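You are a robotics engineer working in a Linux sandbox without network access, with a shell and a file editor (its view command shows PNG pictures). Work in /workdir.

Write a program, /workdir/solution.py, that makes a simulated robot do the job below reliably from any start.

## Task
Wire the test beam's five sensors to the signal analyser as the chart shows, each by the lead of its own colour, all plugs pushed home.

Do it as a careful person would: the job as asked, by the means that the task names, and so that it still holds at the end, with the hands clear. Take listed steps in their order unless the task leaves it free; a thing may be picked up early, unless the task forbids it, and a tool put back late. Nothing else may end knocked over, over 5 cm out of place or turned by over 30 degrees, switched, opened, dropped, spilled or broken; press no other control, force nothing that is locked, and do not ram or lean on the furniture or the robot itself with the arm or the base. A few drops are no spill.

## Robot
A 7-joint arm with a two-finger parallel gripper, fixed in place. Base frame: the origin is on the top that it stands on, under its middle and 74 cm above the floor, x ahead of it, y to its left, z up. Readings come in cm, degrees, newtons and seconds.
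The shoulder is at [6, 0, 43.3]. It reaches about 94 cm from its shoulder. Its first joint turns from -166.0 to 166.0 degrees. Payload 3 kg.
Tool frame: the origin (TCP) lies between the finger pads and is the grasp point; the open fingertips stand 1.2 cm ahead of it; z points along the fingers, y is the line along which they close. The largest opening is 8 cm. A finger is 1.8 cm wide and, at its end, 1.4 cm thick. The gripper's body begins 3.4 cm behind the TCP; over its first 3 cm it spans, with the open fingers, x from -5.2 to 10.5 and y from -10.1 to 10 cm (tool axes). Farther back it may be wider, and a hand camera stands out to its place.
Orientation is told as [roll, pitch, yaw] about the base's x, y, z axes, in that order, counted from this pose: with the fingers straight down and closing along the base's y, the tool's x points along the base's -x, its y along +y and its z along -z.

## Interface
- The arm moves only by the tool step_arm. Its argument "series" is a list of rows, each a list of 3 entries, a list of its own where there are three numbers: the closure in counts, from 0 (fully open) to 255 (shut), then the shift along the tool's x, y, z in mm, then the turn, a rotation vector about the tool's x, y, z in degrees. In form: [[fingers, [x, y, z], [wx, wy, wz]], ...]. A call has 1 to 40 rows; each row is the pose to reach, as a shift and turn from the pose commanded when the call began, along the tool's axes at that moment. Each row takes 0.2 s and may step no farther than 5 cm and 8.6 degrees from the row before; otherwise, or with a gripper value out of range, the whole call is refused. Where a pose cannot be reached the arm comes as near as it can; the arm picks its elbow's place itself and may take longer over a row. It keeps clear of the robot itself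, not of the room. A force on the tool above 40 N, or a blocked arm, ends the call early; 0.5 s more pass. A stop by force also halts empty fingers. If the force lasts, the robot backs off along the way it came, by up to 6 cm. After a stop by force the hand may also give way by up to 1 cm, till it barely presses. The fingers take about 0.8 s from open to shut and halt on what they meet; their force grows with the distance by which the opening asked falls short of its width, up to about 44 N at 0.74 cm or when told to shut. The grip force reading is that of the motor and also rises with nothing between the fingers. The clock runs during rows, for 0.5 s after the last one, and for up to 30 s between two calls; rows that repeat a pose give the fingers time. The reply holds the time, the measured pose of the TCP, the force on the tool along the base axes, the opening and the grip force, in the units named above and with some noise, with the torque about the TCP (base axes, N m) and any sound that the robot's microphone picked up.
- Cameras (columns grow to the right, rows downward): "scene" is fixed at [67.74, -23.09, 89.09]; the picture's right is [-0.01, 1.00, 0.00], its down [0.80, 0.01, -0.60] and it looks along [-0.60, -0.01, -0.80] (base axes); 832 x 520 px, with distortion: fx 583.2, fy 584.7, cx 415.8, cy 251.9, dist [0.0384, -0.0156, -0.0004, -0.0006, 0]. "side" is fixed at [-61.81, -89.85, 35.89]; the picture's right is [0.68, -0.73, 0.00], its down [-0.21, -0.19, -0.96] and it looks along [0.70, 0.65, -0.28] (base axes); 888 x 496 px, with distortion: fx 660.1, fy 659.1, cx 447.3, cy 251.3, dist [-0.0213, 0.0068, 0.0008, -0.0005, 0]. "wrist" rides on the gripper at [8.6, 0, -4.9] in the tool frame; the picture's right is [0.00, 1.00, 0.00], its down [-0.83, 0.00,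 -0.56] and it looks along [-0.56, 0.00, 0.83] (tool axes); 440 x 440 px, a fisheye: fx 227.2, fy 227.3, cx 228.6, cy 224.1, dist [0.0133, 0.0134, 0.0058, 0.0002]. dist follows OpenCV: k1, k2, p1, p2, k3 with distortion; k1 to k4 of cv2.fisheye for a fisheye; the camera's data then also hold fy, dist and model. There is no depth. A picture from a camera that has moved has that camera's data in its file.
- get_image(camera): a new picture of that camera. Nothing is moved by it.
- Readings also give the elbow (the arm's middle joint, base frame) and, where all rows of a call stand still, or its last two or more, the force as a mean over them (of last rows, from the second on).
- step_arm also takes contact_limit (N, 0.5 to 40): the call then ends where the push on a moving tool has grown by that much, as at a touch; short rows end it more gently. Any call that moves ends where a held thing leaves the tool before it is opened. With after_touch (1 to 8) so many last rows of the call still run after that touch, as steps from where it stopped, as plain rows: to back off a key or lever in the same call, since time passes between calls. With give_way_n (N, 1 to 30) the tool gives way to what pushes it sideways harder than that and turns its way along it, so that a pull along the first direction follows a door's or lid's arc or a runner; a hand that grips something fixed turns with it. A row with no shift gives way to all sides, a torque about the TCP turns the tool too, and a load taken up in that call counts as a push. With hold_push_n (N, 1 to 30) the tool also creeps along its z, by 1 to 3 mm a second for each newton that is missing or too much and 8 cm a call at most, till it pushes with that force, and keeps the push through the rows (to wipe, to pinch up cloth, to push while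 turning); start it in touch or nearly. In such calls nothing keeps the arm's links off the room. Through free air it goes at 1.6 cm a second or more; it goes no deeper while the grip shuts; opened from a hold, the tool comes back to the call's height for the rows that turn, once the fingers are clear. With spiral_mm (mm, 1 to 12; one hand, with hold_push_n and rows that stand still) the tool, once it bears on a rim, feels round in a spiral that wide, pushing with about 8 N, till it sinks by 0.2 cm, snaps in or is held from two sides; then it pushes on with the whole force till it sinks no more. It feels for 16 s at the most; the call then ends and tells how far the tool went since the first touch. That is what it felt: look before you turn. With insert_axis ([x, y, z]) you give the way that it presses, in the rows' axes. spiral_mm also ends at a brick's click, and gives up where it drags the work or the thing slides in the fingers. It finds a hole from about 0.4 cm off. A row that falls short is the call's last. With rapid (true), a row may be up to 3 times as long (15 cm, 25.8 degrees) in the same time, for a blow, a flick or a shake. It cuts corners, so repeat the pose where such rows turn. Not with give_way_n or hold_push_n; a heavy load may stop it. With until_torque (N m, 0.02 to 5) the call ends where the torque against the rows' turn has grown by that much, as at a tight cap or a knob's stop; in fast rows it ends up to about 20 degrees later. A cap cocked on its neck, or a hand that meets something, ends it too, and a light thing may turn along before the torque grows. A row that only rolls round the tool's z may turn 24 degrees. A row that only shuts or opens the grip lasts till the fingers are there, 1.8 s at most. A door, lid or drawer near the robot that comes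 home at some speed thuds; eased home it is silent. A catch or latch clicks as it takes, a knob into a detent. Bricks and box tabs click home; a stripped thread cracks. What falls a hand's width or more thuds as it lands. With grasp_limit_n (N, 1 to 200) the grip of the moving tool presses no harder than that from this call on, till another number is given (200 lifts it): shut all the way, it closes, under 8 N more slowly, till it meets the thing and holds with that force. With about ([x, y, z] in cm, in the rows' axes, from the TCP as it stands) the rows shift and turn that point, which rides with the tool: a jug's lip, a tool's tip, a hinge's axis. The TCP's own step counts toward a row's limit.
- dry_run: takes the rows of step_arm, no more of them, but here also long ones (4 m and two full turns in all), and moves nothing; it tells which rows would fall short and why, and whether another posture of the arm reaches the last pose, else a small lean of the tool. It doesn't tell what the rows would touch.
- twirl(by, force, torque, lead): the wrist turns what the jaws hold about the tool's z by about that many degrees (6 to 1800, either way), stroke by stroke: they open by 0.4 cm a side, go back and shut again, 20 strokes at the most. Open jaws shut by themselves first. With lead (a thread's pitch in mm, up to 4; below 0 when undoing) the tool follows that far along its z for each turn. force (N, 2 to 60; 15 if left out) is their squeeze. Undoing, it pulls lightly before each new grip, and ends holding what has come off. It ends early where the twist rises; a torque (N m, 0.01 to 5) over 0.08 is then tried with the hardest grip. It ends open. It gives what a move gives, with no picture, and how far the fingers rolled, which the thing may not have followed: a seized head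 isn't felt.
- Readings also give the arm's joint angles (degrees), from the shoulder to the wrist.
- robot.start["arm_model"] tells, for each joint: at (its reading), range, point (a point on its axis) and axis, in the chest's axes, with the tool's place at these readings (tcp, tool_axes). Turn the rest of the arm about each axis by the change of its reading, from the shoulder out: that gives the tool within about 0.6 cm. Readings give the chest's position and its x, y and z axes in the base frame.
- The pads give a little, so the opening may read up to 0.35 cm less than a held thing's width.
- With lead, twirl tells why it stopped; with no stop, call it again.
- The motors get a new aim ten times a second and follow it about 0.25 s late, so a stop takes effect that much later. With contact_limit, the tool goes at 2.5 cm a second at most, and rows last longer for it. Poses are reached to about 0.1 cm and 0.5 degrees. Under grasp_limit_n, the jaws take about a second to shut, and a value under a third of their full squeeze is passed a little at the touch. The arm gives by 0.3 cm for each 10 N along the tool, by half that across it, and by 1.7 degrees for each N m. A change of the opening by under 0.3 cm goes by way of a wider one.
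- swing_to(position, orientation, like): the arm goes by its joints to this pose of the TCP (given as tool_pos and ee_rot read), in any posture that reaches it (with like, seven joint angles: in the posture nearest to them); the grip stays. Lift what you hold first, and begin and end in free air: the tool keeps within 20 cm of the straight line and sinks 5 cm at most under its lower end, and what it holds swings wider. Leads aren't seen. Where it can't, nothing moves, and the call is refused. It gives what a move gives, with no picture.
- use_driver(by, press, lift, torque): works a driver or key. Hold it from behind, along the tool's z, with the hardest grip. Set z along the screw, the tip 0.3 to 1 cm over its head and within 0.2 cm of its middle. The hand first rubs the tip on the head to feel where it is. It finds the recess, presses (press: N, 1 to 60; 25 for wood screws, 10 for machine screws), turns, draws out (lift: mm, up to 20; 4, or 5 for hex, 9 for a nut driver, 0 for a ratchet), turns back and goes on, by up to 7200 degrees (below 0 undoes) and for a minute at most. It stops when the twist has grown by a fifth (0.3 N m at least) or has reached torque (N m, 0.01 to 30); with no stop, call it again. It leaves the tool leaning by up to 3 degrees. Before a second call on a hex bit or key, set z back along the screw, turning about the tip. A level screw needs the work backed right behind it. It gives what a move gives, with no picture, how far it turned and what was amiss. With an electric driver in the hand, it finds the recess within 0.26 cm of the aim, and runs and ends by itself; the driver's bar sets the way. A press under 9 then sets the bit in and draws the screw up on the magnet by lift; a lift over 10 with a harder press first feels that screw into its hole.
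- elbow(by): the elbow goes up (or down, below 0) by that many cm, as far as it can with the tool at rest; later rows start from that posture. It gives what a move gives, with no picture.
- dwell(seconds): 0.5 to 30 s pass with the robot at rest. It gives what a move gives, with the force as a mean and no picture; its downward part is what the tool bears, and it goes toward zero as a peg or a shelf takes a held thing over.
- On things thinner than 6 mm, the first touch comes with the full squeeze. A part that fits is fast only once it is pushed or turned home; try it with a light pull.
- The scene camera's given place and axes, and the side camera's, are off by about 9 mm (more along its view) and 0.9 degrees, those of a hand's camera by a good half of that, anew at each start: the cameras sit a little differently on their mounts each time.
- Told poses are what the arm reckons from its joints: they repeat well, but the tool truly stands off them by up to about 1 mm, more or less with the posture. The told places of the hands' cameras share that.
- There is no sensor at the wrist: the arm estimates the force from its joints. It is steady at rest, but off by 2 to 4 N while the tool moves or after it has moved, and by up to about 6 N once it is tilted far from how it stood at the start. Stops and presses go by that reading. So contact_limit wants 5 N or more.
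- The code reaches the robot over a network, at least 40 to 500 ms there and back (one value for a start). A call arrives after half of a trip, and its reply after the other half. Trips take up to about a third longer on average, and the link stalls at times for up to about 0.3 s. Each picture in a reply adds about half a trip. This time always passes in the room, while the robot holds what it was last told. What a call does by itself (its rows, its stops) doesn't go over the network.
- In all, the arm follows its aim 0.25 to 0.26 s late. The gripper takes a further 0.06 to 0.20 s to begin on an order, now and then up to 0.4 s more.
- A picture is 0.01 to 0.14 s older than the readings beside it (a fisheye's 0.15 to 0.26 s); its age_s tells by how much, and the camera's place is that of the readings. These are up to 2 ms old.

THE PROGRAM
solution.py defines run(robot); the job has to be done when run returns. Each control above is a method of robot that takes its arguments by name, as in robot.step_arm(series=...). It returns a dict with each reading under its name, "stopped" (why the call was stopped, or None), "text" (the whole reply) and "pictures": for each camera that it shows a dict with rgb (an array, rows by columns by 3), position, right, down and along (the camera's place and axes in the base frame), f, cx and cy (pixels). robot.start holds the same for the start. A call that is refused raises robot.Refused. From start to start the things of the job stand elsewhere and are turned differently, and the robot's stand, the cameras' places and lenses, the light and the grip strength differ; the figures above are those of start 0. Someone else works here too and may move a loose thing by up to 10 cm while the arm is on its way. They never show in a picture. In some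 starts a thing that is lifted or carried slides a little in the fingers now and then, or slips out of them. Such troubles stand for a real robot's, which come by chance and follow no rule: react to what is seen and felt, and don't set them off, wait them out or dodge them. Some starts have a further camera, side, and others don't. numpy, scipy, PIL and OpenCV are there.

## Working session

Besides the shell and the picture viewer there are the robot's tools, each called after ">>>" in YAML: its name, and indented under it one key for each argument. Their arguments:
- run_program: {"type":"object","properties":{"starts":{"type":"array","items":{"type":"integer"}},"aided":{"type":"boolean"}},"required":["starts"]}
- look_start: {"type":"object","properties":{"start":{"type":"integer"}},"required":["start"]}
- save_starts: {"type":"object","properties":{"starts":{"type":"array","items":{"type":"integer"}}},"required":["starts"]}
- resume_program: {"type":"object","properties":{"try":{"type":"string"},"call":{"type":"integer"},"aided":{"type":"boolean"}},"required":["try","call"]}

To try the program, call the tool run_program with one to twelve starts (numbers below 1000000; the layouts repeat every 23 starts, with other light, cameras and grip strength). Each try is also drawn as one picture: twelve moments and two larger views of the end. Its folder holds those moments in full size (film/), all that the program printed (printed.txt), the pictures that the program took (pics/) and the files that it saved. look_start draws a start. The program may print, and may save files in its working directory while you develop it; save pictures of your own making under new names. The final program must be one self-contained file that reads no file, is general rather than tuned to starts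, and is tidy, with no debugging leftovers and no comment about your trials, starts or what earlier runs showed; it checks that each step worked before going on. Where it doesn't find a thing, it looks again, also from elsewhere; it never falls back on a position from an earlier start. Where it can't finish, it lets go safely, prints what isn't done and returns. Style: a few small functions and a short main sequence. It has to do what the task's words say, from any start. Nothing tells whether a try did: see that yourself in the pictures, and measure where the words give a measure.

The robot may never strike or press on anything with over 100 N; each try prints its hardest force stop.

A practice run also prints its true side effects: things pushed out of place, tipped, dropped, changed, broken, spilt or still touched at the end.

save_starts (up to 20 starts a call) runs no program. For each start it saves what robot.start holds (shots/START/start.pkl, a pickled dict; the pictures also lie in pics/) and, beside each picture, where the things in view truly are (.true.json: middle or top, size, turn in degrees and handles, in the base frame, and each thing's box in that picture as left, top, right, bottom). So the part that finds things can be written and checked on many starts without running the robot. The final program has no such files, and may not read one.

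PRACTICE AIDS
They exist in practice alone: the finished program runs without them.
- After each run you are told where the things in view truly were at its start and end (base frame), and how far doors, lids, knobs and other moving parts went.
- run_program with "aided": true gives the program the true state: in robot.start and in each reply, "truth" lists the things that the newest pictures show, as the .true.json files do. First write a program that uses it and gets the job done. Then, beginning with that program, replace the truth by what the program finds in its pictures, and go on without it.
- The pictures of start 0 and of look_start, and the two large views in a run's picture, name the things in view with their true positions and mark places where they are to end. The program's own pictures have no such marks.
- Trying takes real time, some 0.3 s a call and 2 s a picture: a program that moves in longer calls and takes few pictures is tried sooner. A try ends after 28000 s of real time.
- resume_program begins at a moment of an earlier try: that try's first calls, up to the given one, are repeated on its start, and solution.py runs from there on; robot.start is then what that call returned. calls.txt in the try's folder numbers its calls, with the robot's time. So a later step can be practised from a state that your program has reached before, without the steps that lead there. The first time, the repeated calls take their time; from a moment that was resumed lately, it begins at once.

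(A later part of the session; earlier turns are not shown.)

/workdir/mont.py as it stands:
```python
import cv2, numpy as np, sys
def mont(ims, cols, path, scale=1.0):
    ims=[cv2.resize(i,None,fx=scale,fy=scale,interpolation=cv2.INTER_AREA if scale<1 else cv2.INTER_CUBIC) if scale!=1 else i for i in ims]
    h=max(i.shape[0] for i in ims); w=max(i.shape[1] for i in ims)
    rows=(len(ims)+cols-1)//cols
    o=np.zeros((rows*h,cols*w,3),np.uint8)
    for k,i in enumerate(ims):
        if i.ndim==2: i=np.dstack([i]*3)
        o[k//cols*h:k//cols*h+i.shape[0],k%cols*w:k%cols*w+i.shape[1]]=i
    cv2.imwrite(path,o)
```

View /workdir/v/sc0.png

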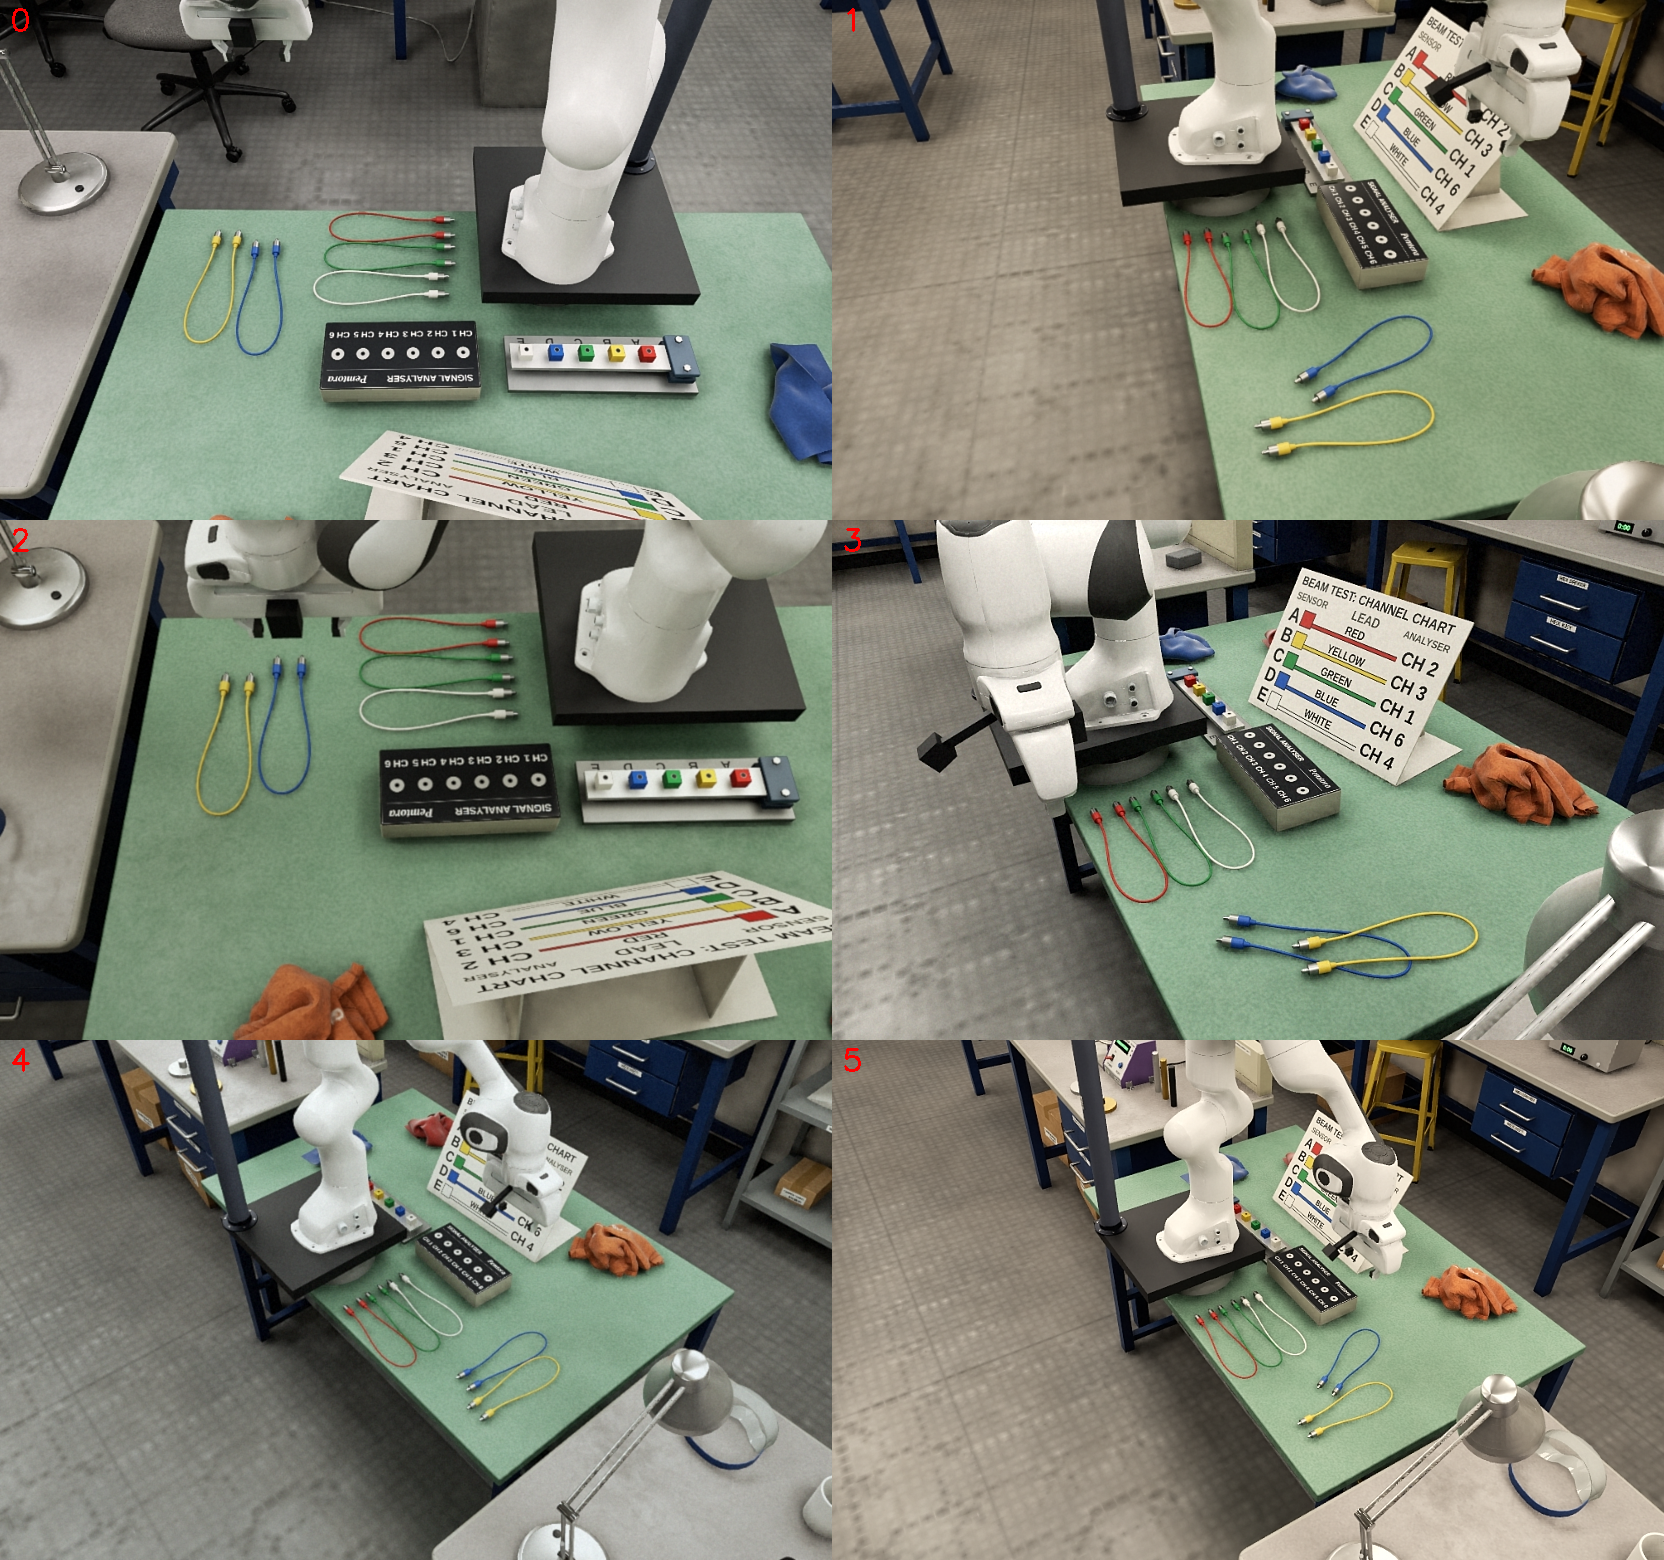

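View /workdir/v/sc6.png

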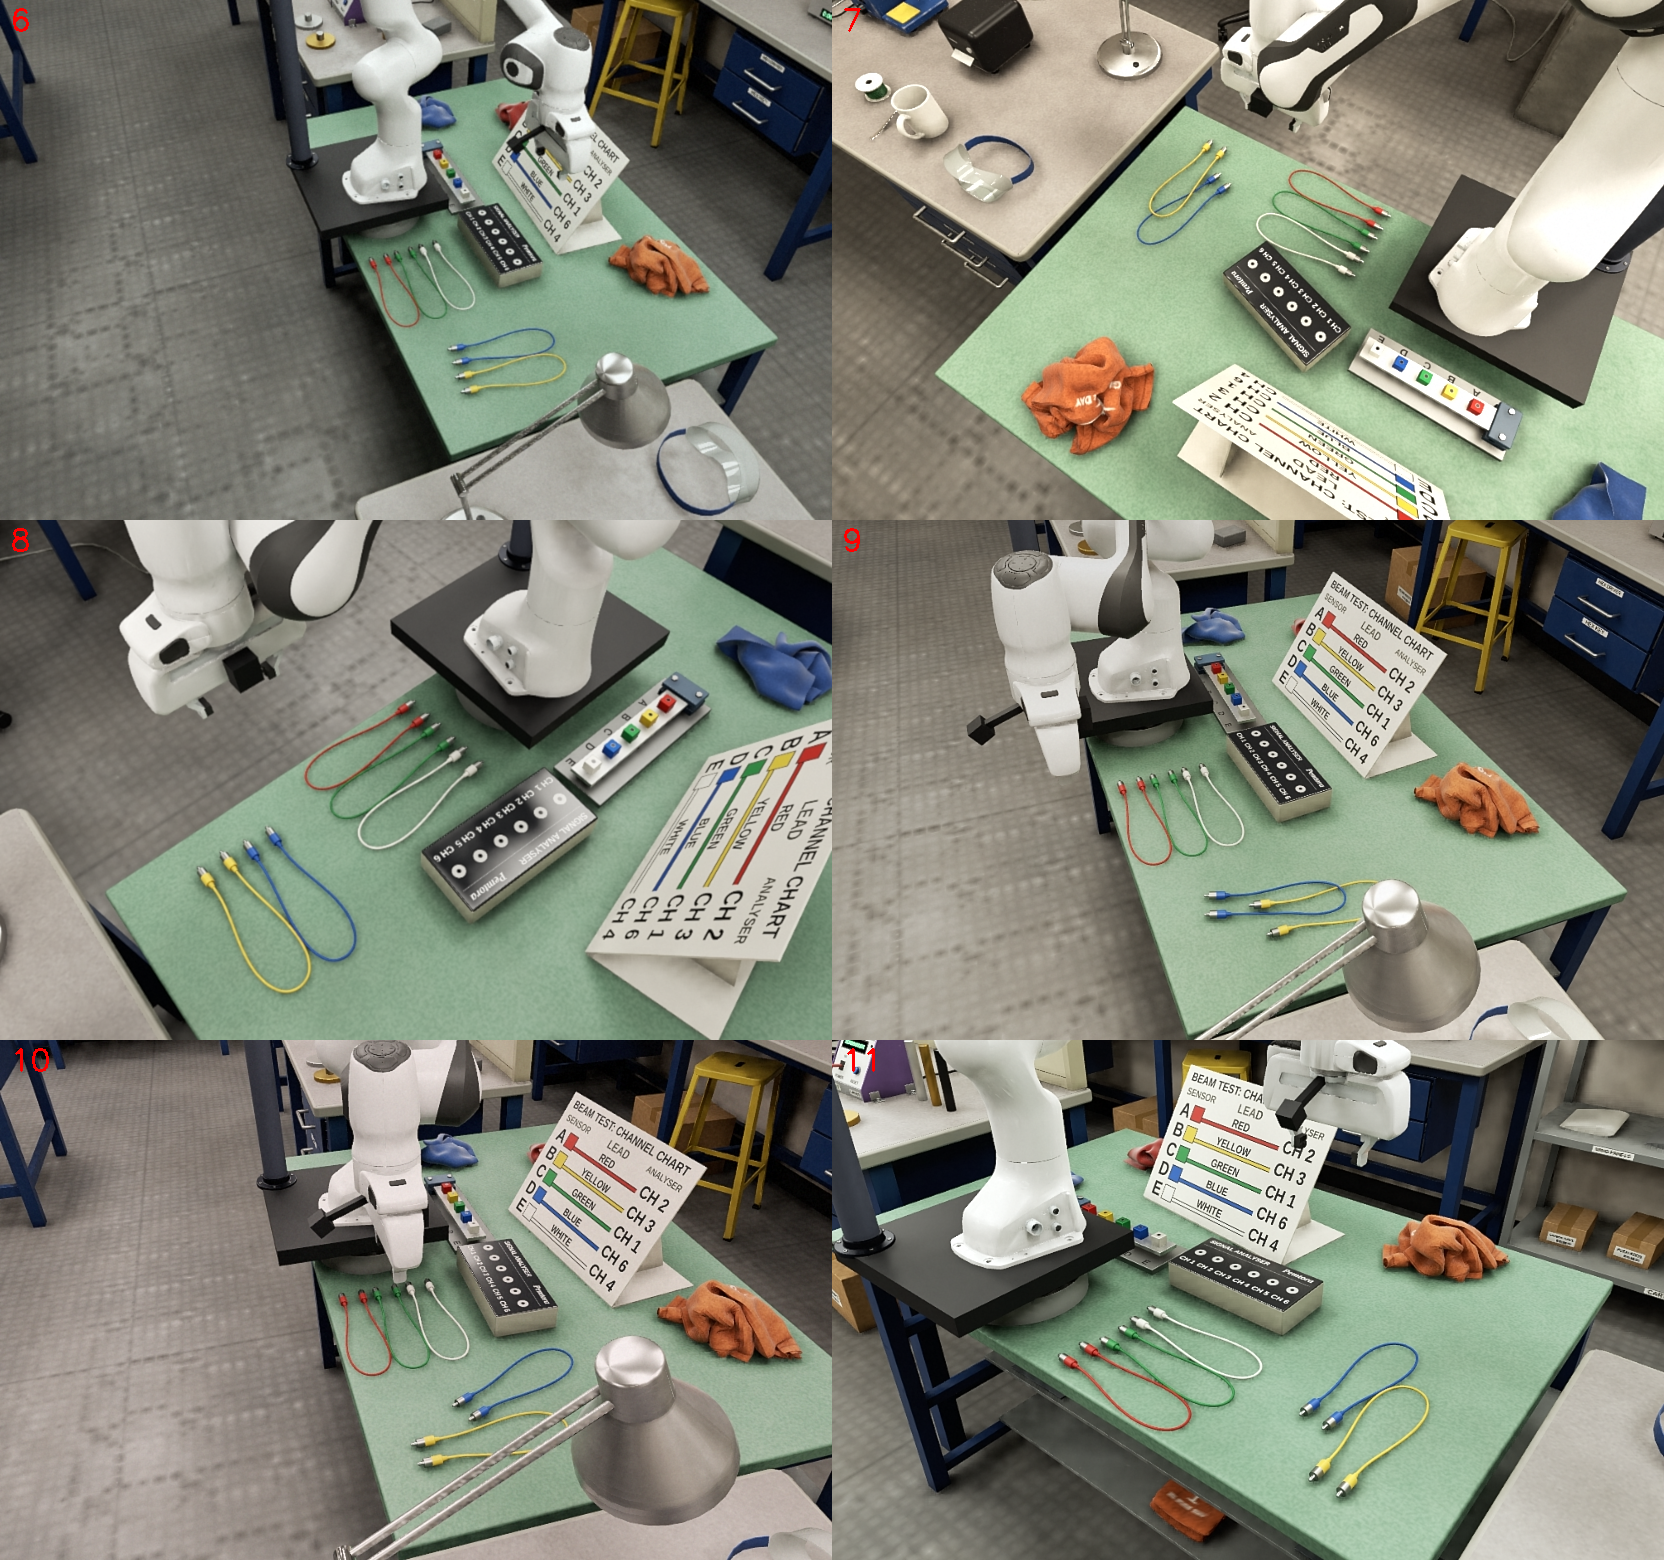

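View /workdir/v/sc12.png

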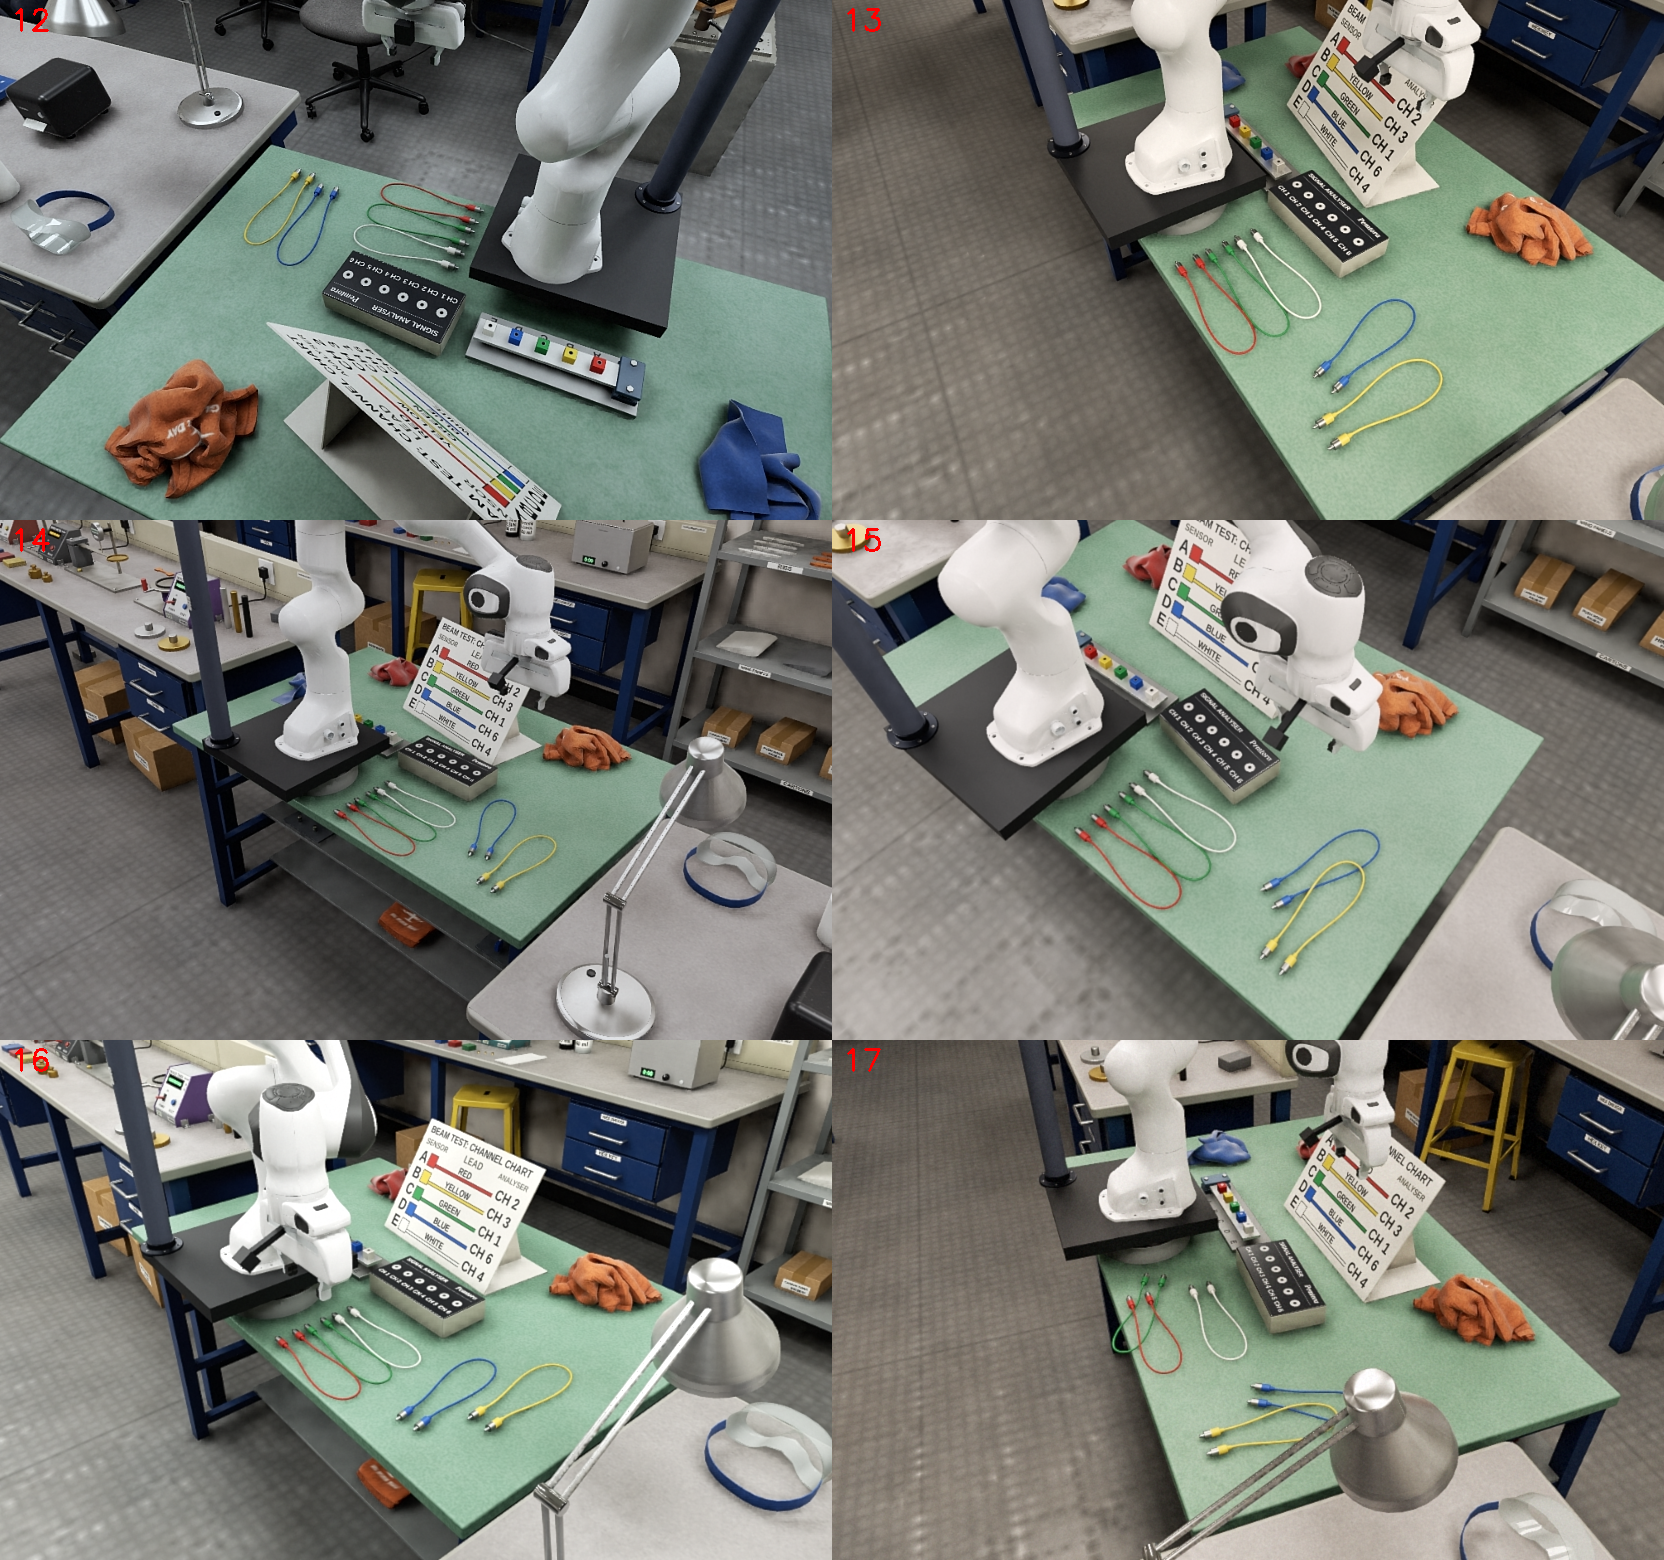

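View /workdir/v/sc18.png

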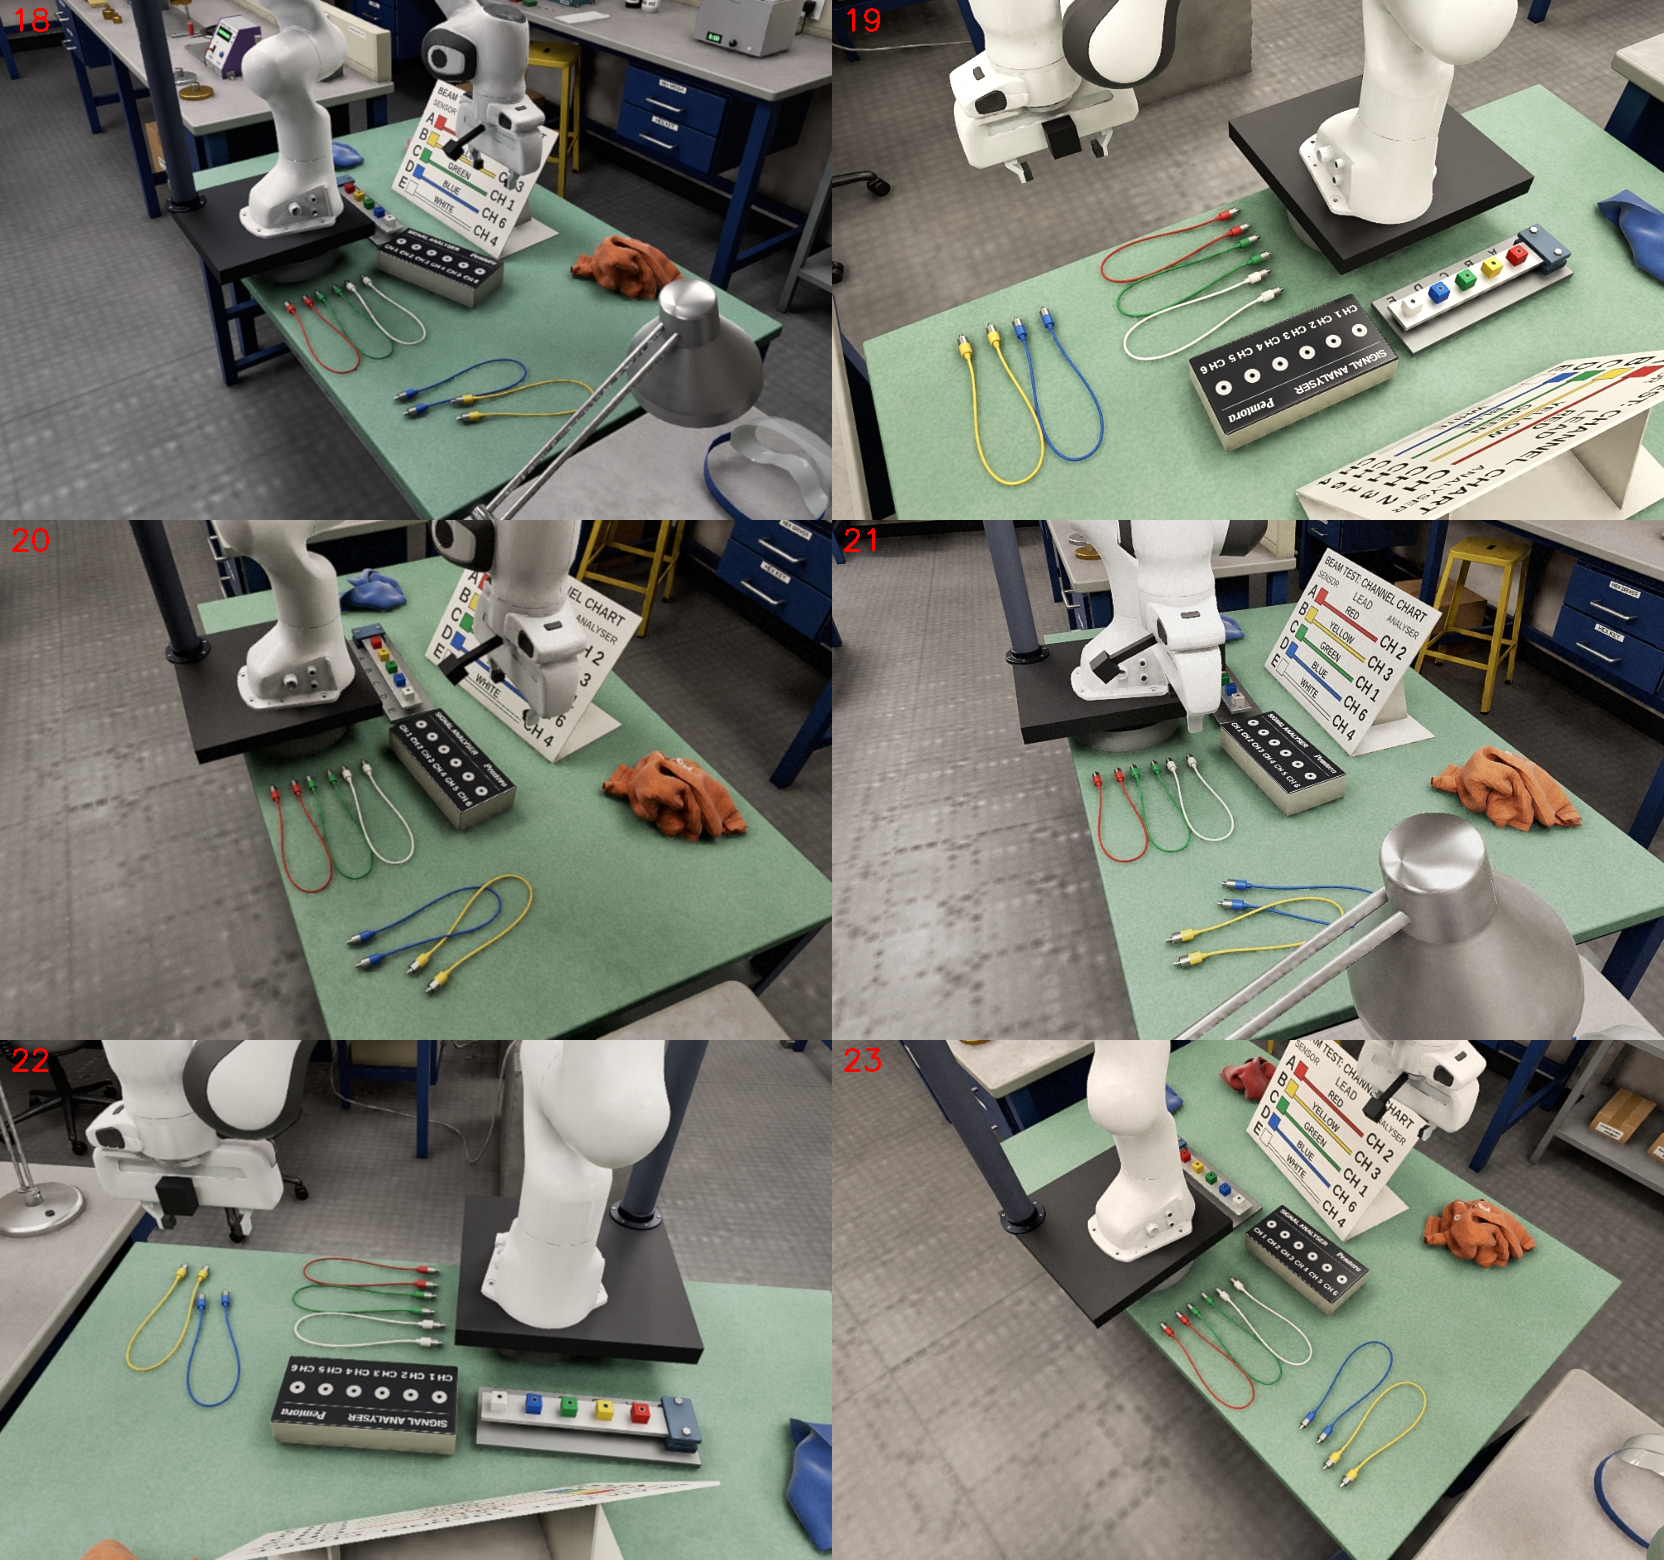

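```bash
cd /workdir; python3 -c "
import json
names=set()
for s in range(25):
    T={}
    for c in ['scene','wrist','side']:
        for t in json.load(open(f'shots/{s}/pics/000_{c}.true.json'))['things']:
            names.add(t['name'])
            if 'plug' in t['name']: T[(t['name'][0],)+tuple(t['centre'])]=t['yaw']
    print(s,' '.join(f'{k[0]}({k[1]},{k[2]},{k[3]},{v:.0f})' for k,v in sorted(T.items())))
print(names)
"
```

```text
0 b(-1.5,-51.0,0.7,96) b(-1.1,-55.0,0.7,-85) g(-2.0,-18.9,0.7,180) g(1.9,-18.9,0.7,0) r(-8.8,-18.9,0.7,180) r(-4.8,-18.9,0.7,0) w(5.0,-20.2,0.7,180) w(8.9,-20.3,0.7,0) y(-3.6,-62.9,0.7,-90) y(-3.6,-58.9,0.7,90)
1 b(3.5,-52.3,0.7,111) b(5.0,-55.9,0.7,-69) g(-2.0,-18.9,0.7,180) g(2.0,-18.9,0.7,0) r(-9.0,-16.7,0.7,177) r(-5.0,-16.9,0.7,-2) w(5.0,-16.8,0.7,180) w(9.0,-16.9,0.7,0) y(-3.6,-62.9,0.7,-90) y(-3.6,-58.9,0.7,90)
2 b(-1.0,-51.1,0.7,91) b(-0.9,-55.0,0.7,-89) g(-2.0,-18.9,0.7,180) g(1.9,-18.9,0.7,0) r(-8.9,-19.2,0.7,180) r(-4.9,-19.2,0.7,0) w(4.8,-18.9,0.7,180) w(8.8,-18.9,0.7,0) y(2.2,-63.1,0.7,-92) y(2.4,-59.1,0.7,88)
3 b(-1.0,-54.2,0.7,-130) b(1.5,-51.2,0.7,50) g(-2.0,-18.9,0.7,180) g(1.9,-18.9,0.7,0) r(-8.8,-18.9,0.7,180) r(-4.8,-18.9,0.7,0) w(4.8,-18.9,0.7,180) w(8.8,-18.9,0.7,0) y(6.5,-63.1,0.7,75) y(7.6,-59.2,0.7,75)
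4 b(-0.4,-55.4,0.7,-96) b(0.0,-51.5,0.7,85) g(-2.0,-18.9,0.7,180) g(1.9,-18.9,0.7,0) r(-8.8,-18.9,0.7,180) r(-4.8,-18.9,0.7,0) w(4.8,-18.9,0.7,180) w(8.8,-18.9,0.7,0) y(-3.6,-62.9,0.7,-90) y(-3.6,-58.9,0.7,90)
5 b(6.1,-51.9,0.7,115) b(7.8,-55.5,0.7,-65) g(-2.0,-18.9,0.7,180) g(1.9,-18.9,0.7,0) r(-8.8,-18.9,0.7,180) r(-4.8,-18.9,0.7,0) w(4.8,-18.9,0.7,180) w(8.8,-18.9,0.7,0) y(-3.6,-62.9,0.7,-90) y(-3.6,-58.9,0.7,90)
6 b(-0.6,-55.6,0.7,-99) b(0.0,-51.7,0.7,82) g(-2.0,-18.9,0.7,180) g(1.9,-18.9,0.7,0) r(-8.8,-18.9,0.7,180) r(-4.8,-18.9,0.7,0) w(4.8,-18.9,0.7,180) w(8.8,-18.9,0.7,0) y(-2.0,-63.2,0.7,-96) y(-1.6,-59.3,0.7,84)
7 b(3.7,-61.1,0.7,-108) b(4.9,-57.5,0.7,73) g(-2.0,-23.9,0.7,180) g(1.9,-23.9,0.7,0) r(-8.8,-23.9,0.7,180) r(-4.8,-23.9,0.7,0) w(4.8,-23.9,0.7,180) w(8.8,-23.9,0.7,0) y(-3.6,-67.7,0.7,-90) y(-3.6,-63.7,0.7,-90)
8 b(-2.9,-55.3,0.7,-93) b(-2.6,-51.4,0.7,87) g(-2.0,-18.9,0.7,180) g(1.9,-18.9,0.7,0) r(-8.8,-18.9,0.7,180) r(-4.8,-18.9,0.7,0) w(4.8,-18.9,0.7,180) w(8.8,-18.9,0.7,0) y(-3.6,-62.9,0.7,-90) y(-3.6,-58.9,0.7,90)
9 b(-1.0,-61.5,0.7,72) b(0.2,-57.5,0.7,72) g(-2.0,-23.9,0.7,180) g(1.9,-23.9,0.7,0) r(-8.8,-23.9,0.7,180) r(-4.8,-23.9,0.7,0) w(4.8,-23.9,0.7,180) w(8.8,-23.9,0.7,0) y(6.8,-62.0,0.7,-102) y(7.4,-68.3,0.7,89)
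10 b(4.9,-52.0,0.7,112) b(6.4,-55.6,0.7,-68) g(-2.0,-18.9,0.7,180) g(1.9,-18.9,0.7,0) r(-8.8,-18.9,0.7,180) r(-4.8,-18.9,0.7,0) w(4.8,-18.9,0.7,180) w(8.8,-18.9,0.7,0) y(-3.6,-62.9,0.7,-90) y(-3.6,-58.9,0.7,90)
11 b(5.0,-60.4,0.7,-95) b(5.4,-56.5,0.7,85) g(-2.0,-23.9,0.7,180) g(1.9,-23.9,0.7,0) r(-8.9,-22.3,0.7,178) r(-4.9,-22.4,0.7,-2) w(5.0,-23.4,0.7,179) w(8.9,-23.5,0.7,0) y(-3.6,-67.9,0.7,-90) y(-3.6,-63.9,0.7,90)
12 b(-1.5,-51.2,0.7,96) b(-1.0,-55.1,0.7,-84) g(-2.0,-18.9,0.7,180) g(1.9,-18.9,0.7,0) r(-8.8,-18.9,0.7,180) r(-4.8,-18.9,0.7,0) w(4.8,-18.9,0.7,180) w(8.8,-18.9,0.7,0) y(-3.6,-62.9,0.7,-90) y(-3.6,-58.9,0.7,90)
13 b(1.7,-51.3,0.7,103) b(2.5,-55.2,0.7,-77) g(-2.0,-18.9,0.7,180) g(1.9,-18.9,0.7,0) r(-8.8,-18.9,0.7,180) r(-4.8,-18.9,0.7,0) w(4.8,-18.9,0.7,180) w(8.8,-18.9,0.7,0) y(-3.6,-62.9,0.7,-90) y(-3.6,-58.9,0.7,90)
14 b(2.6,-51.3,0.7,112) b(4.1,-55.0,0.7,-68) g(-2.0,-18.9,0.7,180) g(1.9,-18.9,0.7,0) r(-8.8,-18.9,0.7,180) r(-4.8,-18.9,0.7,0) w(4.8,-18.9,0.7,180) w(8.8,-18.9,0.7,0) y(-3.5,-63.2,0.7,-91) y(-3.4,-59.2,0.7,89)
15 b(4.4,-55.5,0.7,-110) b(5.7,-51.9,0.7,70) g(-2.0,-18.9,0.7,180) g(1.9,-18.9,0.7,0) r(-8.9,-18.5,0.7,179) r(-5.0,-18.6,0.7,-1) w(4.8,-18.9,0.7,180) w(8.8,-18.9,0.7,0) y(-3.6,-62.7,0.7,-90) y(-3.6,-58.7,0.7,-90)
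16 b(-3.3,-51.3,0.7,100) b(-2.7,-55.2,0.7,-81) g(-1.9,-18.9,0.7,180) g(2.0,-18.9,0.7,0) r(-8.8,-18.9,0.7,180) r(-4.8,-18.9,0.7,0) w(4.8,-18.9,0.7,180) w(8.8,-18.9,0.7,0) y(6.3,-59.3,0.7,93) y(6.5,-63.3,0.7,-88)
17 b(6.6,-60.0,0.7,-120) b(8.6,-56.7,0.7,60) g(-4.0,-17.1,0.7,-28) g(-0.5,-18.9,0.7,-28) r(-8.9,-23.9,0.7,0) r(-4.8,-23.9,0.7,0) w(4.7,-24.9,0.7,180) w(8.6,-24.9,0.7,0) y(-3.6,-67.7,0.7,-90) y(-3.6,-63.7,0.7,-90)
18 b(-3.0,-56.3,0.7,-98) b(-2.5,-52.4,0.7,83) g(-2.0,-18.9,0.7,180) g(1.9,-18.9,0.7,0) r(-8.8,-18.9,0.7,180) r(-4.8,-18.9,0.7,0) w(4.8,-18.9,0.7,180) w(8.8,-18.9,0.7,0) y(3.6,-62.4,0.7,-112) y(5.1,-58.7,0.7,69)
19 b(-2.9,-55.4,0.7,-91) b(-2.8,-51.4,0.7,89) g(-2.0,-18.9,0.7,180) g(2.0,-18.9,0.7,0) r(-8.8,-18.9,0.7,180) r(-4.8,-18.9,0.7,0) w(5.0,-20.9,0.7,-180) w(8.9,-20.8,0.7,1) y(-3.6,-62.9,0.7,-90) y(-3.6,-58.9,0.7,90)
20 b(-3.5,-52.1,0.7,91) b(-3.4,-56.1,0.7,91) g(-1.9,-18.9,0.7,180) g(2.0,-18.9,0.7,0) r(-8.8,-18.9,0.7,180) r(-4.8,-18.9,0.7,0) w(4.8,-18.9,0.7,180) w(8.8,-18.9,0.7,0) y(2.9,-59.2,0.7,112) y(4.4,-62.8,0.7,-68)
21 b(4.6,-55.8,0.7,-116) b(6.4,-52.2,0.7,64) g(-1.9,-18.9,0.7,180) g(2.0,-18.9,0.7,0) r(-8.8,-18.9,0.7,180) r(-4.8,-18.9,0.7,0) w(4.8,-18.9,0.7,180) w(8.8,-18.9,0.7,0) y(-3.6,-62.9,0.7,-90) y(-3.6,-58.8,0.7,-90)
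22 b(2.4,-52.9,0.7,109) b(3.7,-56.6,0.7,-71) g(-2.0,-18.9,0.7,180) g(1.9,-18.9,0.7,0) r(-8.8,-18.9,0.7,180) r(-4.8,-18.9,0.7,0) w(5.0,-16.9,0.7,179) w(8.9,-17.0,0.7,0) y(-3.6,-62.9,0.7,-90) y(-3.6,-58.9,0.7,90)
23 b(-1.5,-51.0,0.7,96) b(-1.1,-55.0,0.7,-85) g(-2.0,-18.9,0.7,180) g(1.9,-18.9,0.7,0) r(-8.8,-18.9,0.7,180) r(-4.8,-18.9,0.7,0) w(5.0,-20.2,0.7,180) w(8.9,-20.3,0.7,0) y(-3.6,-62.9,0.7,-90) y(-3.6,-58.9,0.7,90)
24 b(3.5,-52.3,0.7,111) b(5.0,-55.9,0.7,-69) g(-2.0,-18.9,0.7,180) g(2.0,-18.9,0.7,0) r(-9.0,-16.7,0.7,177) r(-5.0,-16.9,0.7,-2) w(5.0,-16.8,0.7,180) w(9.0,-16.9,0.7,0) y(-3.6,-62.9,0.7,-90) y(-3.6,-58.9,0.7,90)
{'blue lead', 'green lead', 'yellow lead', 'white lead', 'channel chart', 'red plug', 'red lead', 'green plug', 'signal analyser', 'white plug', 'blue plug', 'yellow plug'}
```

```bash
cd /workdir; python3 -c "
import json
for s in range(23):
    T={}
    for c in ['scene','wrist','side']:
        for t in json.load(open(f'shots/{s}/pics/000_{c}.true.json'))['things']:
            if 'plug' not in t['name'] and 'lead' not in t['name']: T[t['name']]={k:v for k,v in t.items() if k not in('box','name')}
    print(s,T)
from mont import *
a=cv2.imread('shots/19/pics/000_scene.png')
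b=cv2.imread('shots/11/pics/000_scene.png')
c=cv2.imread('shots/0/pics/000_side.png')
mont([a[180:380,280:480],a[200:400,530:750],b[270:470,420:620],c[260:460,500:700]],2,'v/a.png',4)
"
```

```text
0 {}
1 {'signal analyser': {'centre': [23.4, -24.4, 2.6], 'size': [25.0, 12.0, 5.2], 'yaw': -91.0, 'tilt': 0, 'foot_top_z': [0.0, 5.2]}}
2 {'signal analyser': {'centre': [22.7, -25.5, 2.6], 'size': [25.0, 12.0, 5.2], 'yaw': -89.0, 'tilt': 0, 'foot_top_z': [0.0, 5.2]}}
3 {}
4 {'signal analyser': {'centre': [22.3, -26.1, 2.6], 'size': [25.0, 12.0, 5.2], 'yaw': -93.0, 'tilt': 0, 'foot_top_z': [0.0, 5.2]}}
5 {'signal analyser': {'centre': [22.3, -23.8, 2.6], 'size': [25.0, 12.0, 5.2], 'yaw': -90.0, 'tilt': 0, 'foot_top_z': [0.0, 5.2]}}
6 {'signal analyser': {'centre': [23.0, -26.0, 2.6], 'size': [25.0, 12.0, 5.2], 'yaw': -90.0, 'tilt': 0, 'foot_top_z': [0.0, 5.2]}}
7 {'signal analyser': {'centre': [22.9, -30.8, 2.6], 'size': [25.0, 12.0, 5.2], 'yaw': -108.0, 'tilt': 0, 'foot_top_z': [0.0, 5.2]}}
8 {}
9 {}
10 {'signal analyser': {'centre': [22.0, -25.7, 2.6], 'size': [25.0, 12.0, 5.2], 'yaw': -92.0, 'tilt': 0, 'foot_top_z': [0.0, 5.2]}}
11 {'signal analyser': {'centre': [23.0, -31.0, 2.6], 'size': [25.0, 12.0, 5.2], 'yaw': -90.0, 'tilt': 0, 'foot_top_z': [0.0, 5.2]}}
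12 {}
13 {'signal analyser': {'centre': [22.2, -24.3, 2.6], 'size': [25.0, 12.0, 5.2], 'yaw': -88.0, 'tilt': 0, 'foot_top_z': [0.0, 5.2]}}
14 {'signal analyser': {'centre': [23.0, -26.0, 2.6], 'size': [25.0, 12.0, 5.2], 'yaw': -90.0, 'tilt': 0, 'foot_top_z': [0.0, 5.2]}}
15 {'signal analyser': {'centre': [22.5, -24.9, 2.6], 'size': [25.0, 12.0, 5.2], 'yaw': -101.0, 'tilt': 0, 'foot_top_z': [0.0, 5.2]}}
16 {}
17 {'channel chart': {'centre': [46.9, -19.5, 13.3], 'size': [42.0, 19.3, 26.5], 'yaw': -89.0, 'tilt': 0, 'foot_top_z': [0.0, 26.5]}}
18 {'signal analyser': {'centre': [23.1, -25.3, 2.6], 'size': [25.0, 12.0, 5.2], 'yaw': -69.0, 'tilt': 0, 'foot_top_z': [0.0, 5.2]}}
19 {'signal analyser': {'centre': [22.3, -25.2, 2.6], 'size': [25.0, 12.0, 5.2], 'yaw': -93.0, 'tilt': 0, 'foot_top_z': [0.0, 5.2]}}
20 {'signal analyser': {'centre': [22.7, -26.2, 2.6], 'size': [25.0, 12.0, 5.2], 'yaw': -81.0, 'tilt': 0, 'foot_top_z': [0.0, 5.2]}}
21 {'signal analyser': {'centre': [23.5, -26.7, 2.6], 'size': [25.0, 12.0, 5.2], 'yaw': -81.0, 'tilt': 0, 'foot_top_z': [0.0, 5.2]}}
22 {'signal analyser': {'centre': [23.3, -24.5, 2.6], 'size': [25.0, 12.0, 5.2], 'yaw': -89.0, 'tilt': 0, 'foot_top_z': [0.0, 5.2]}}
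```

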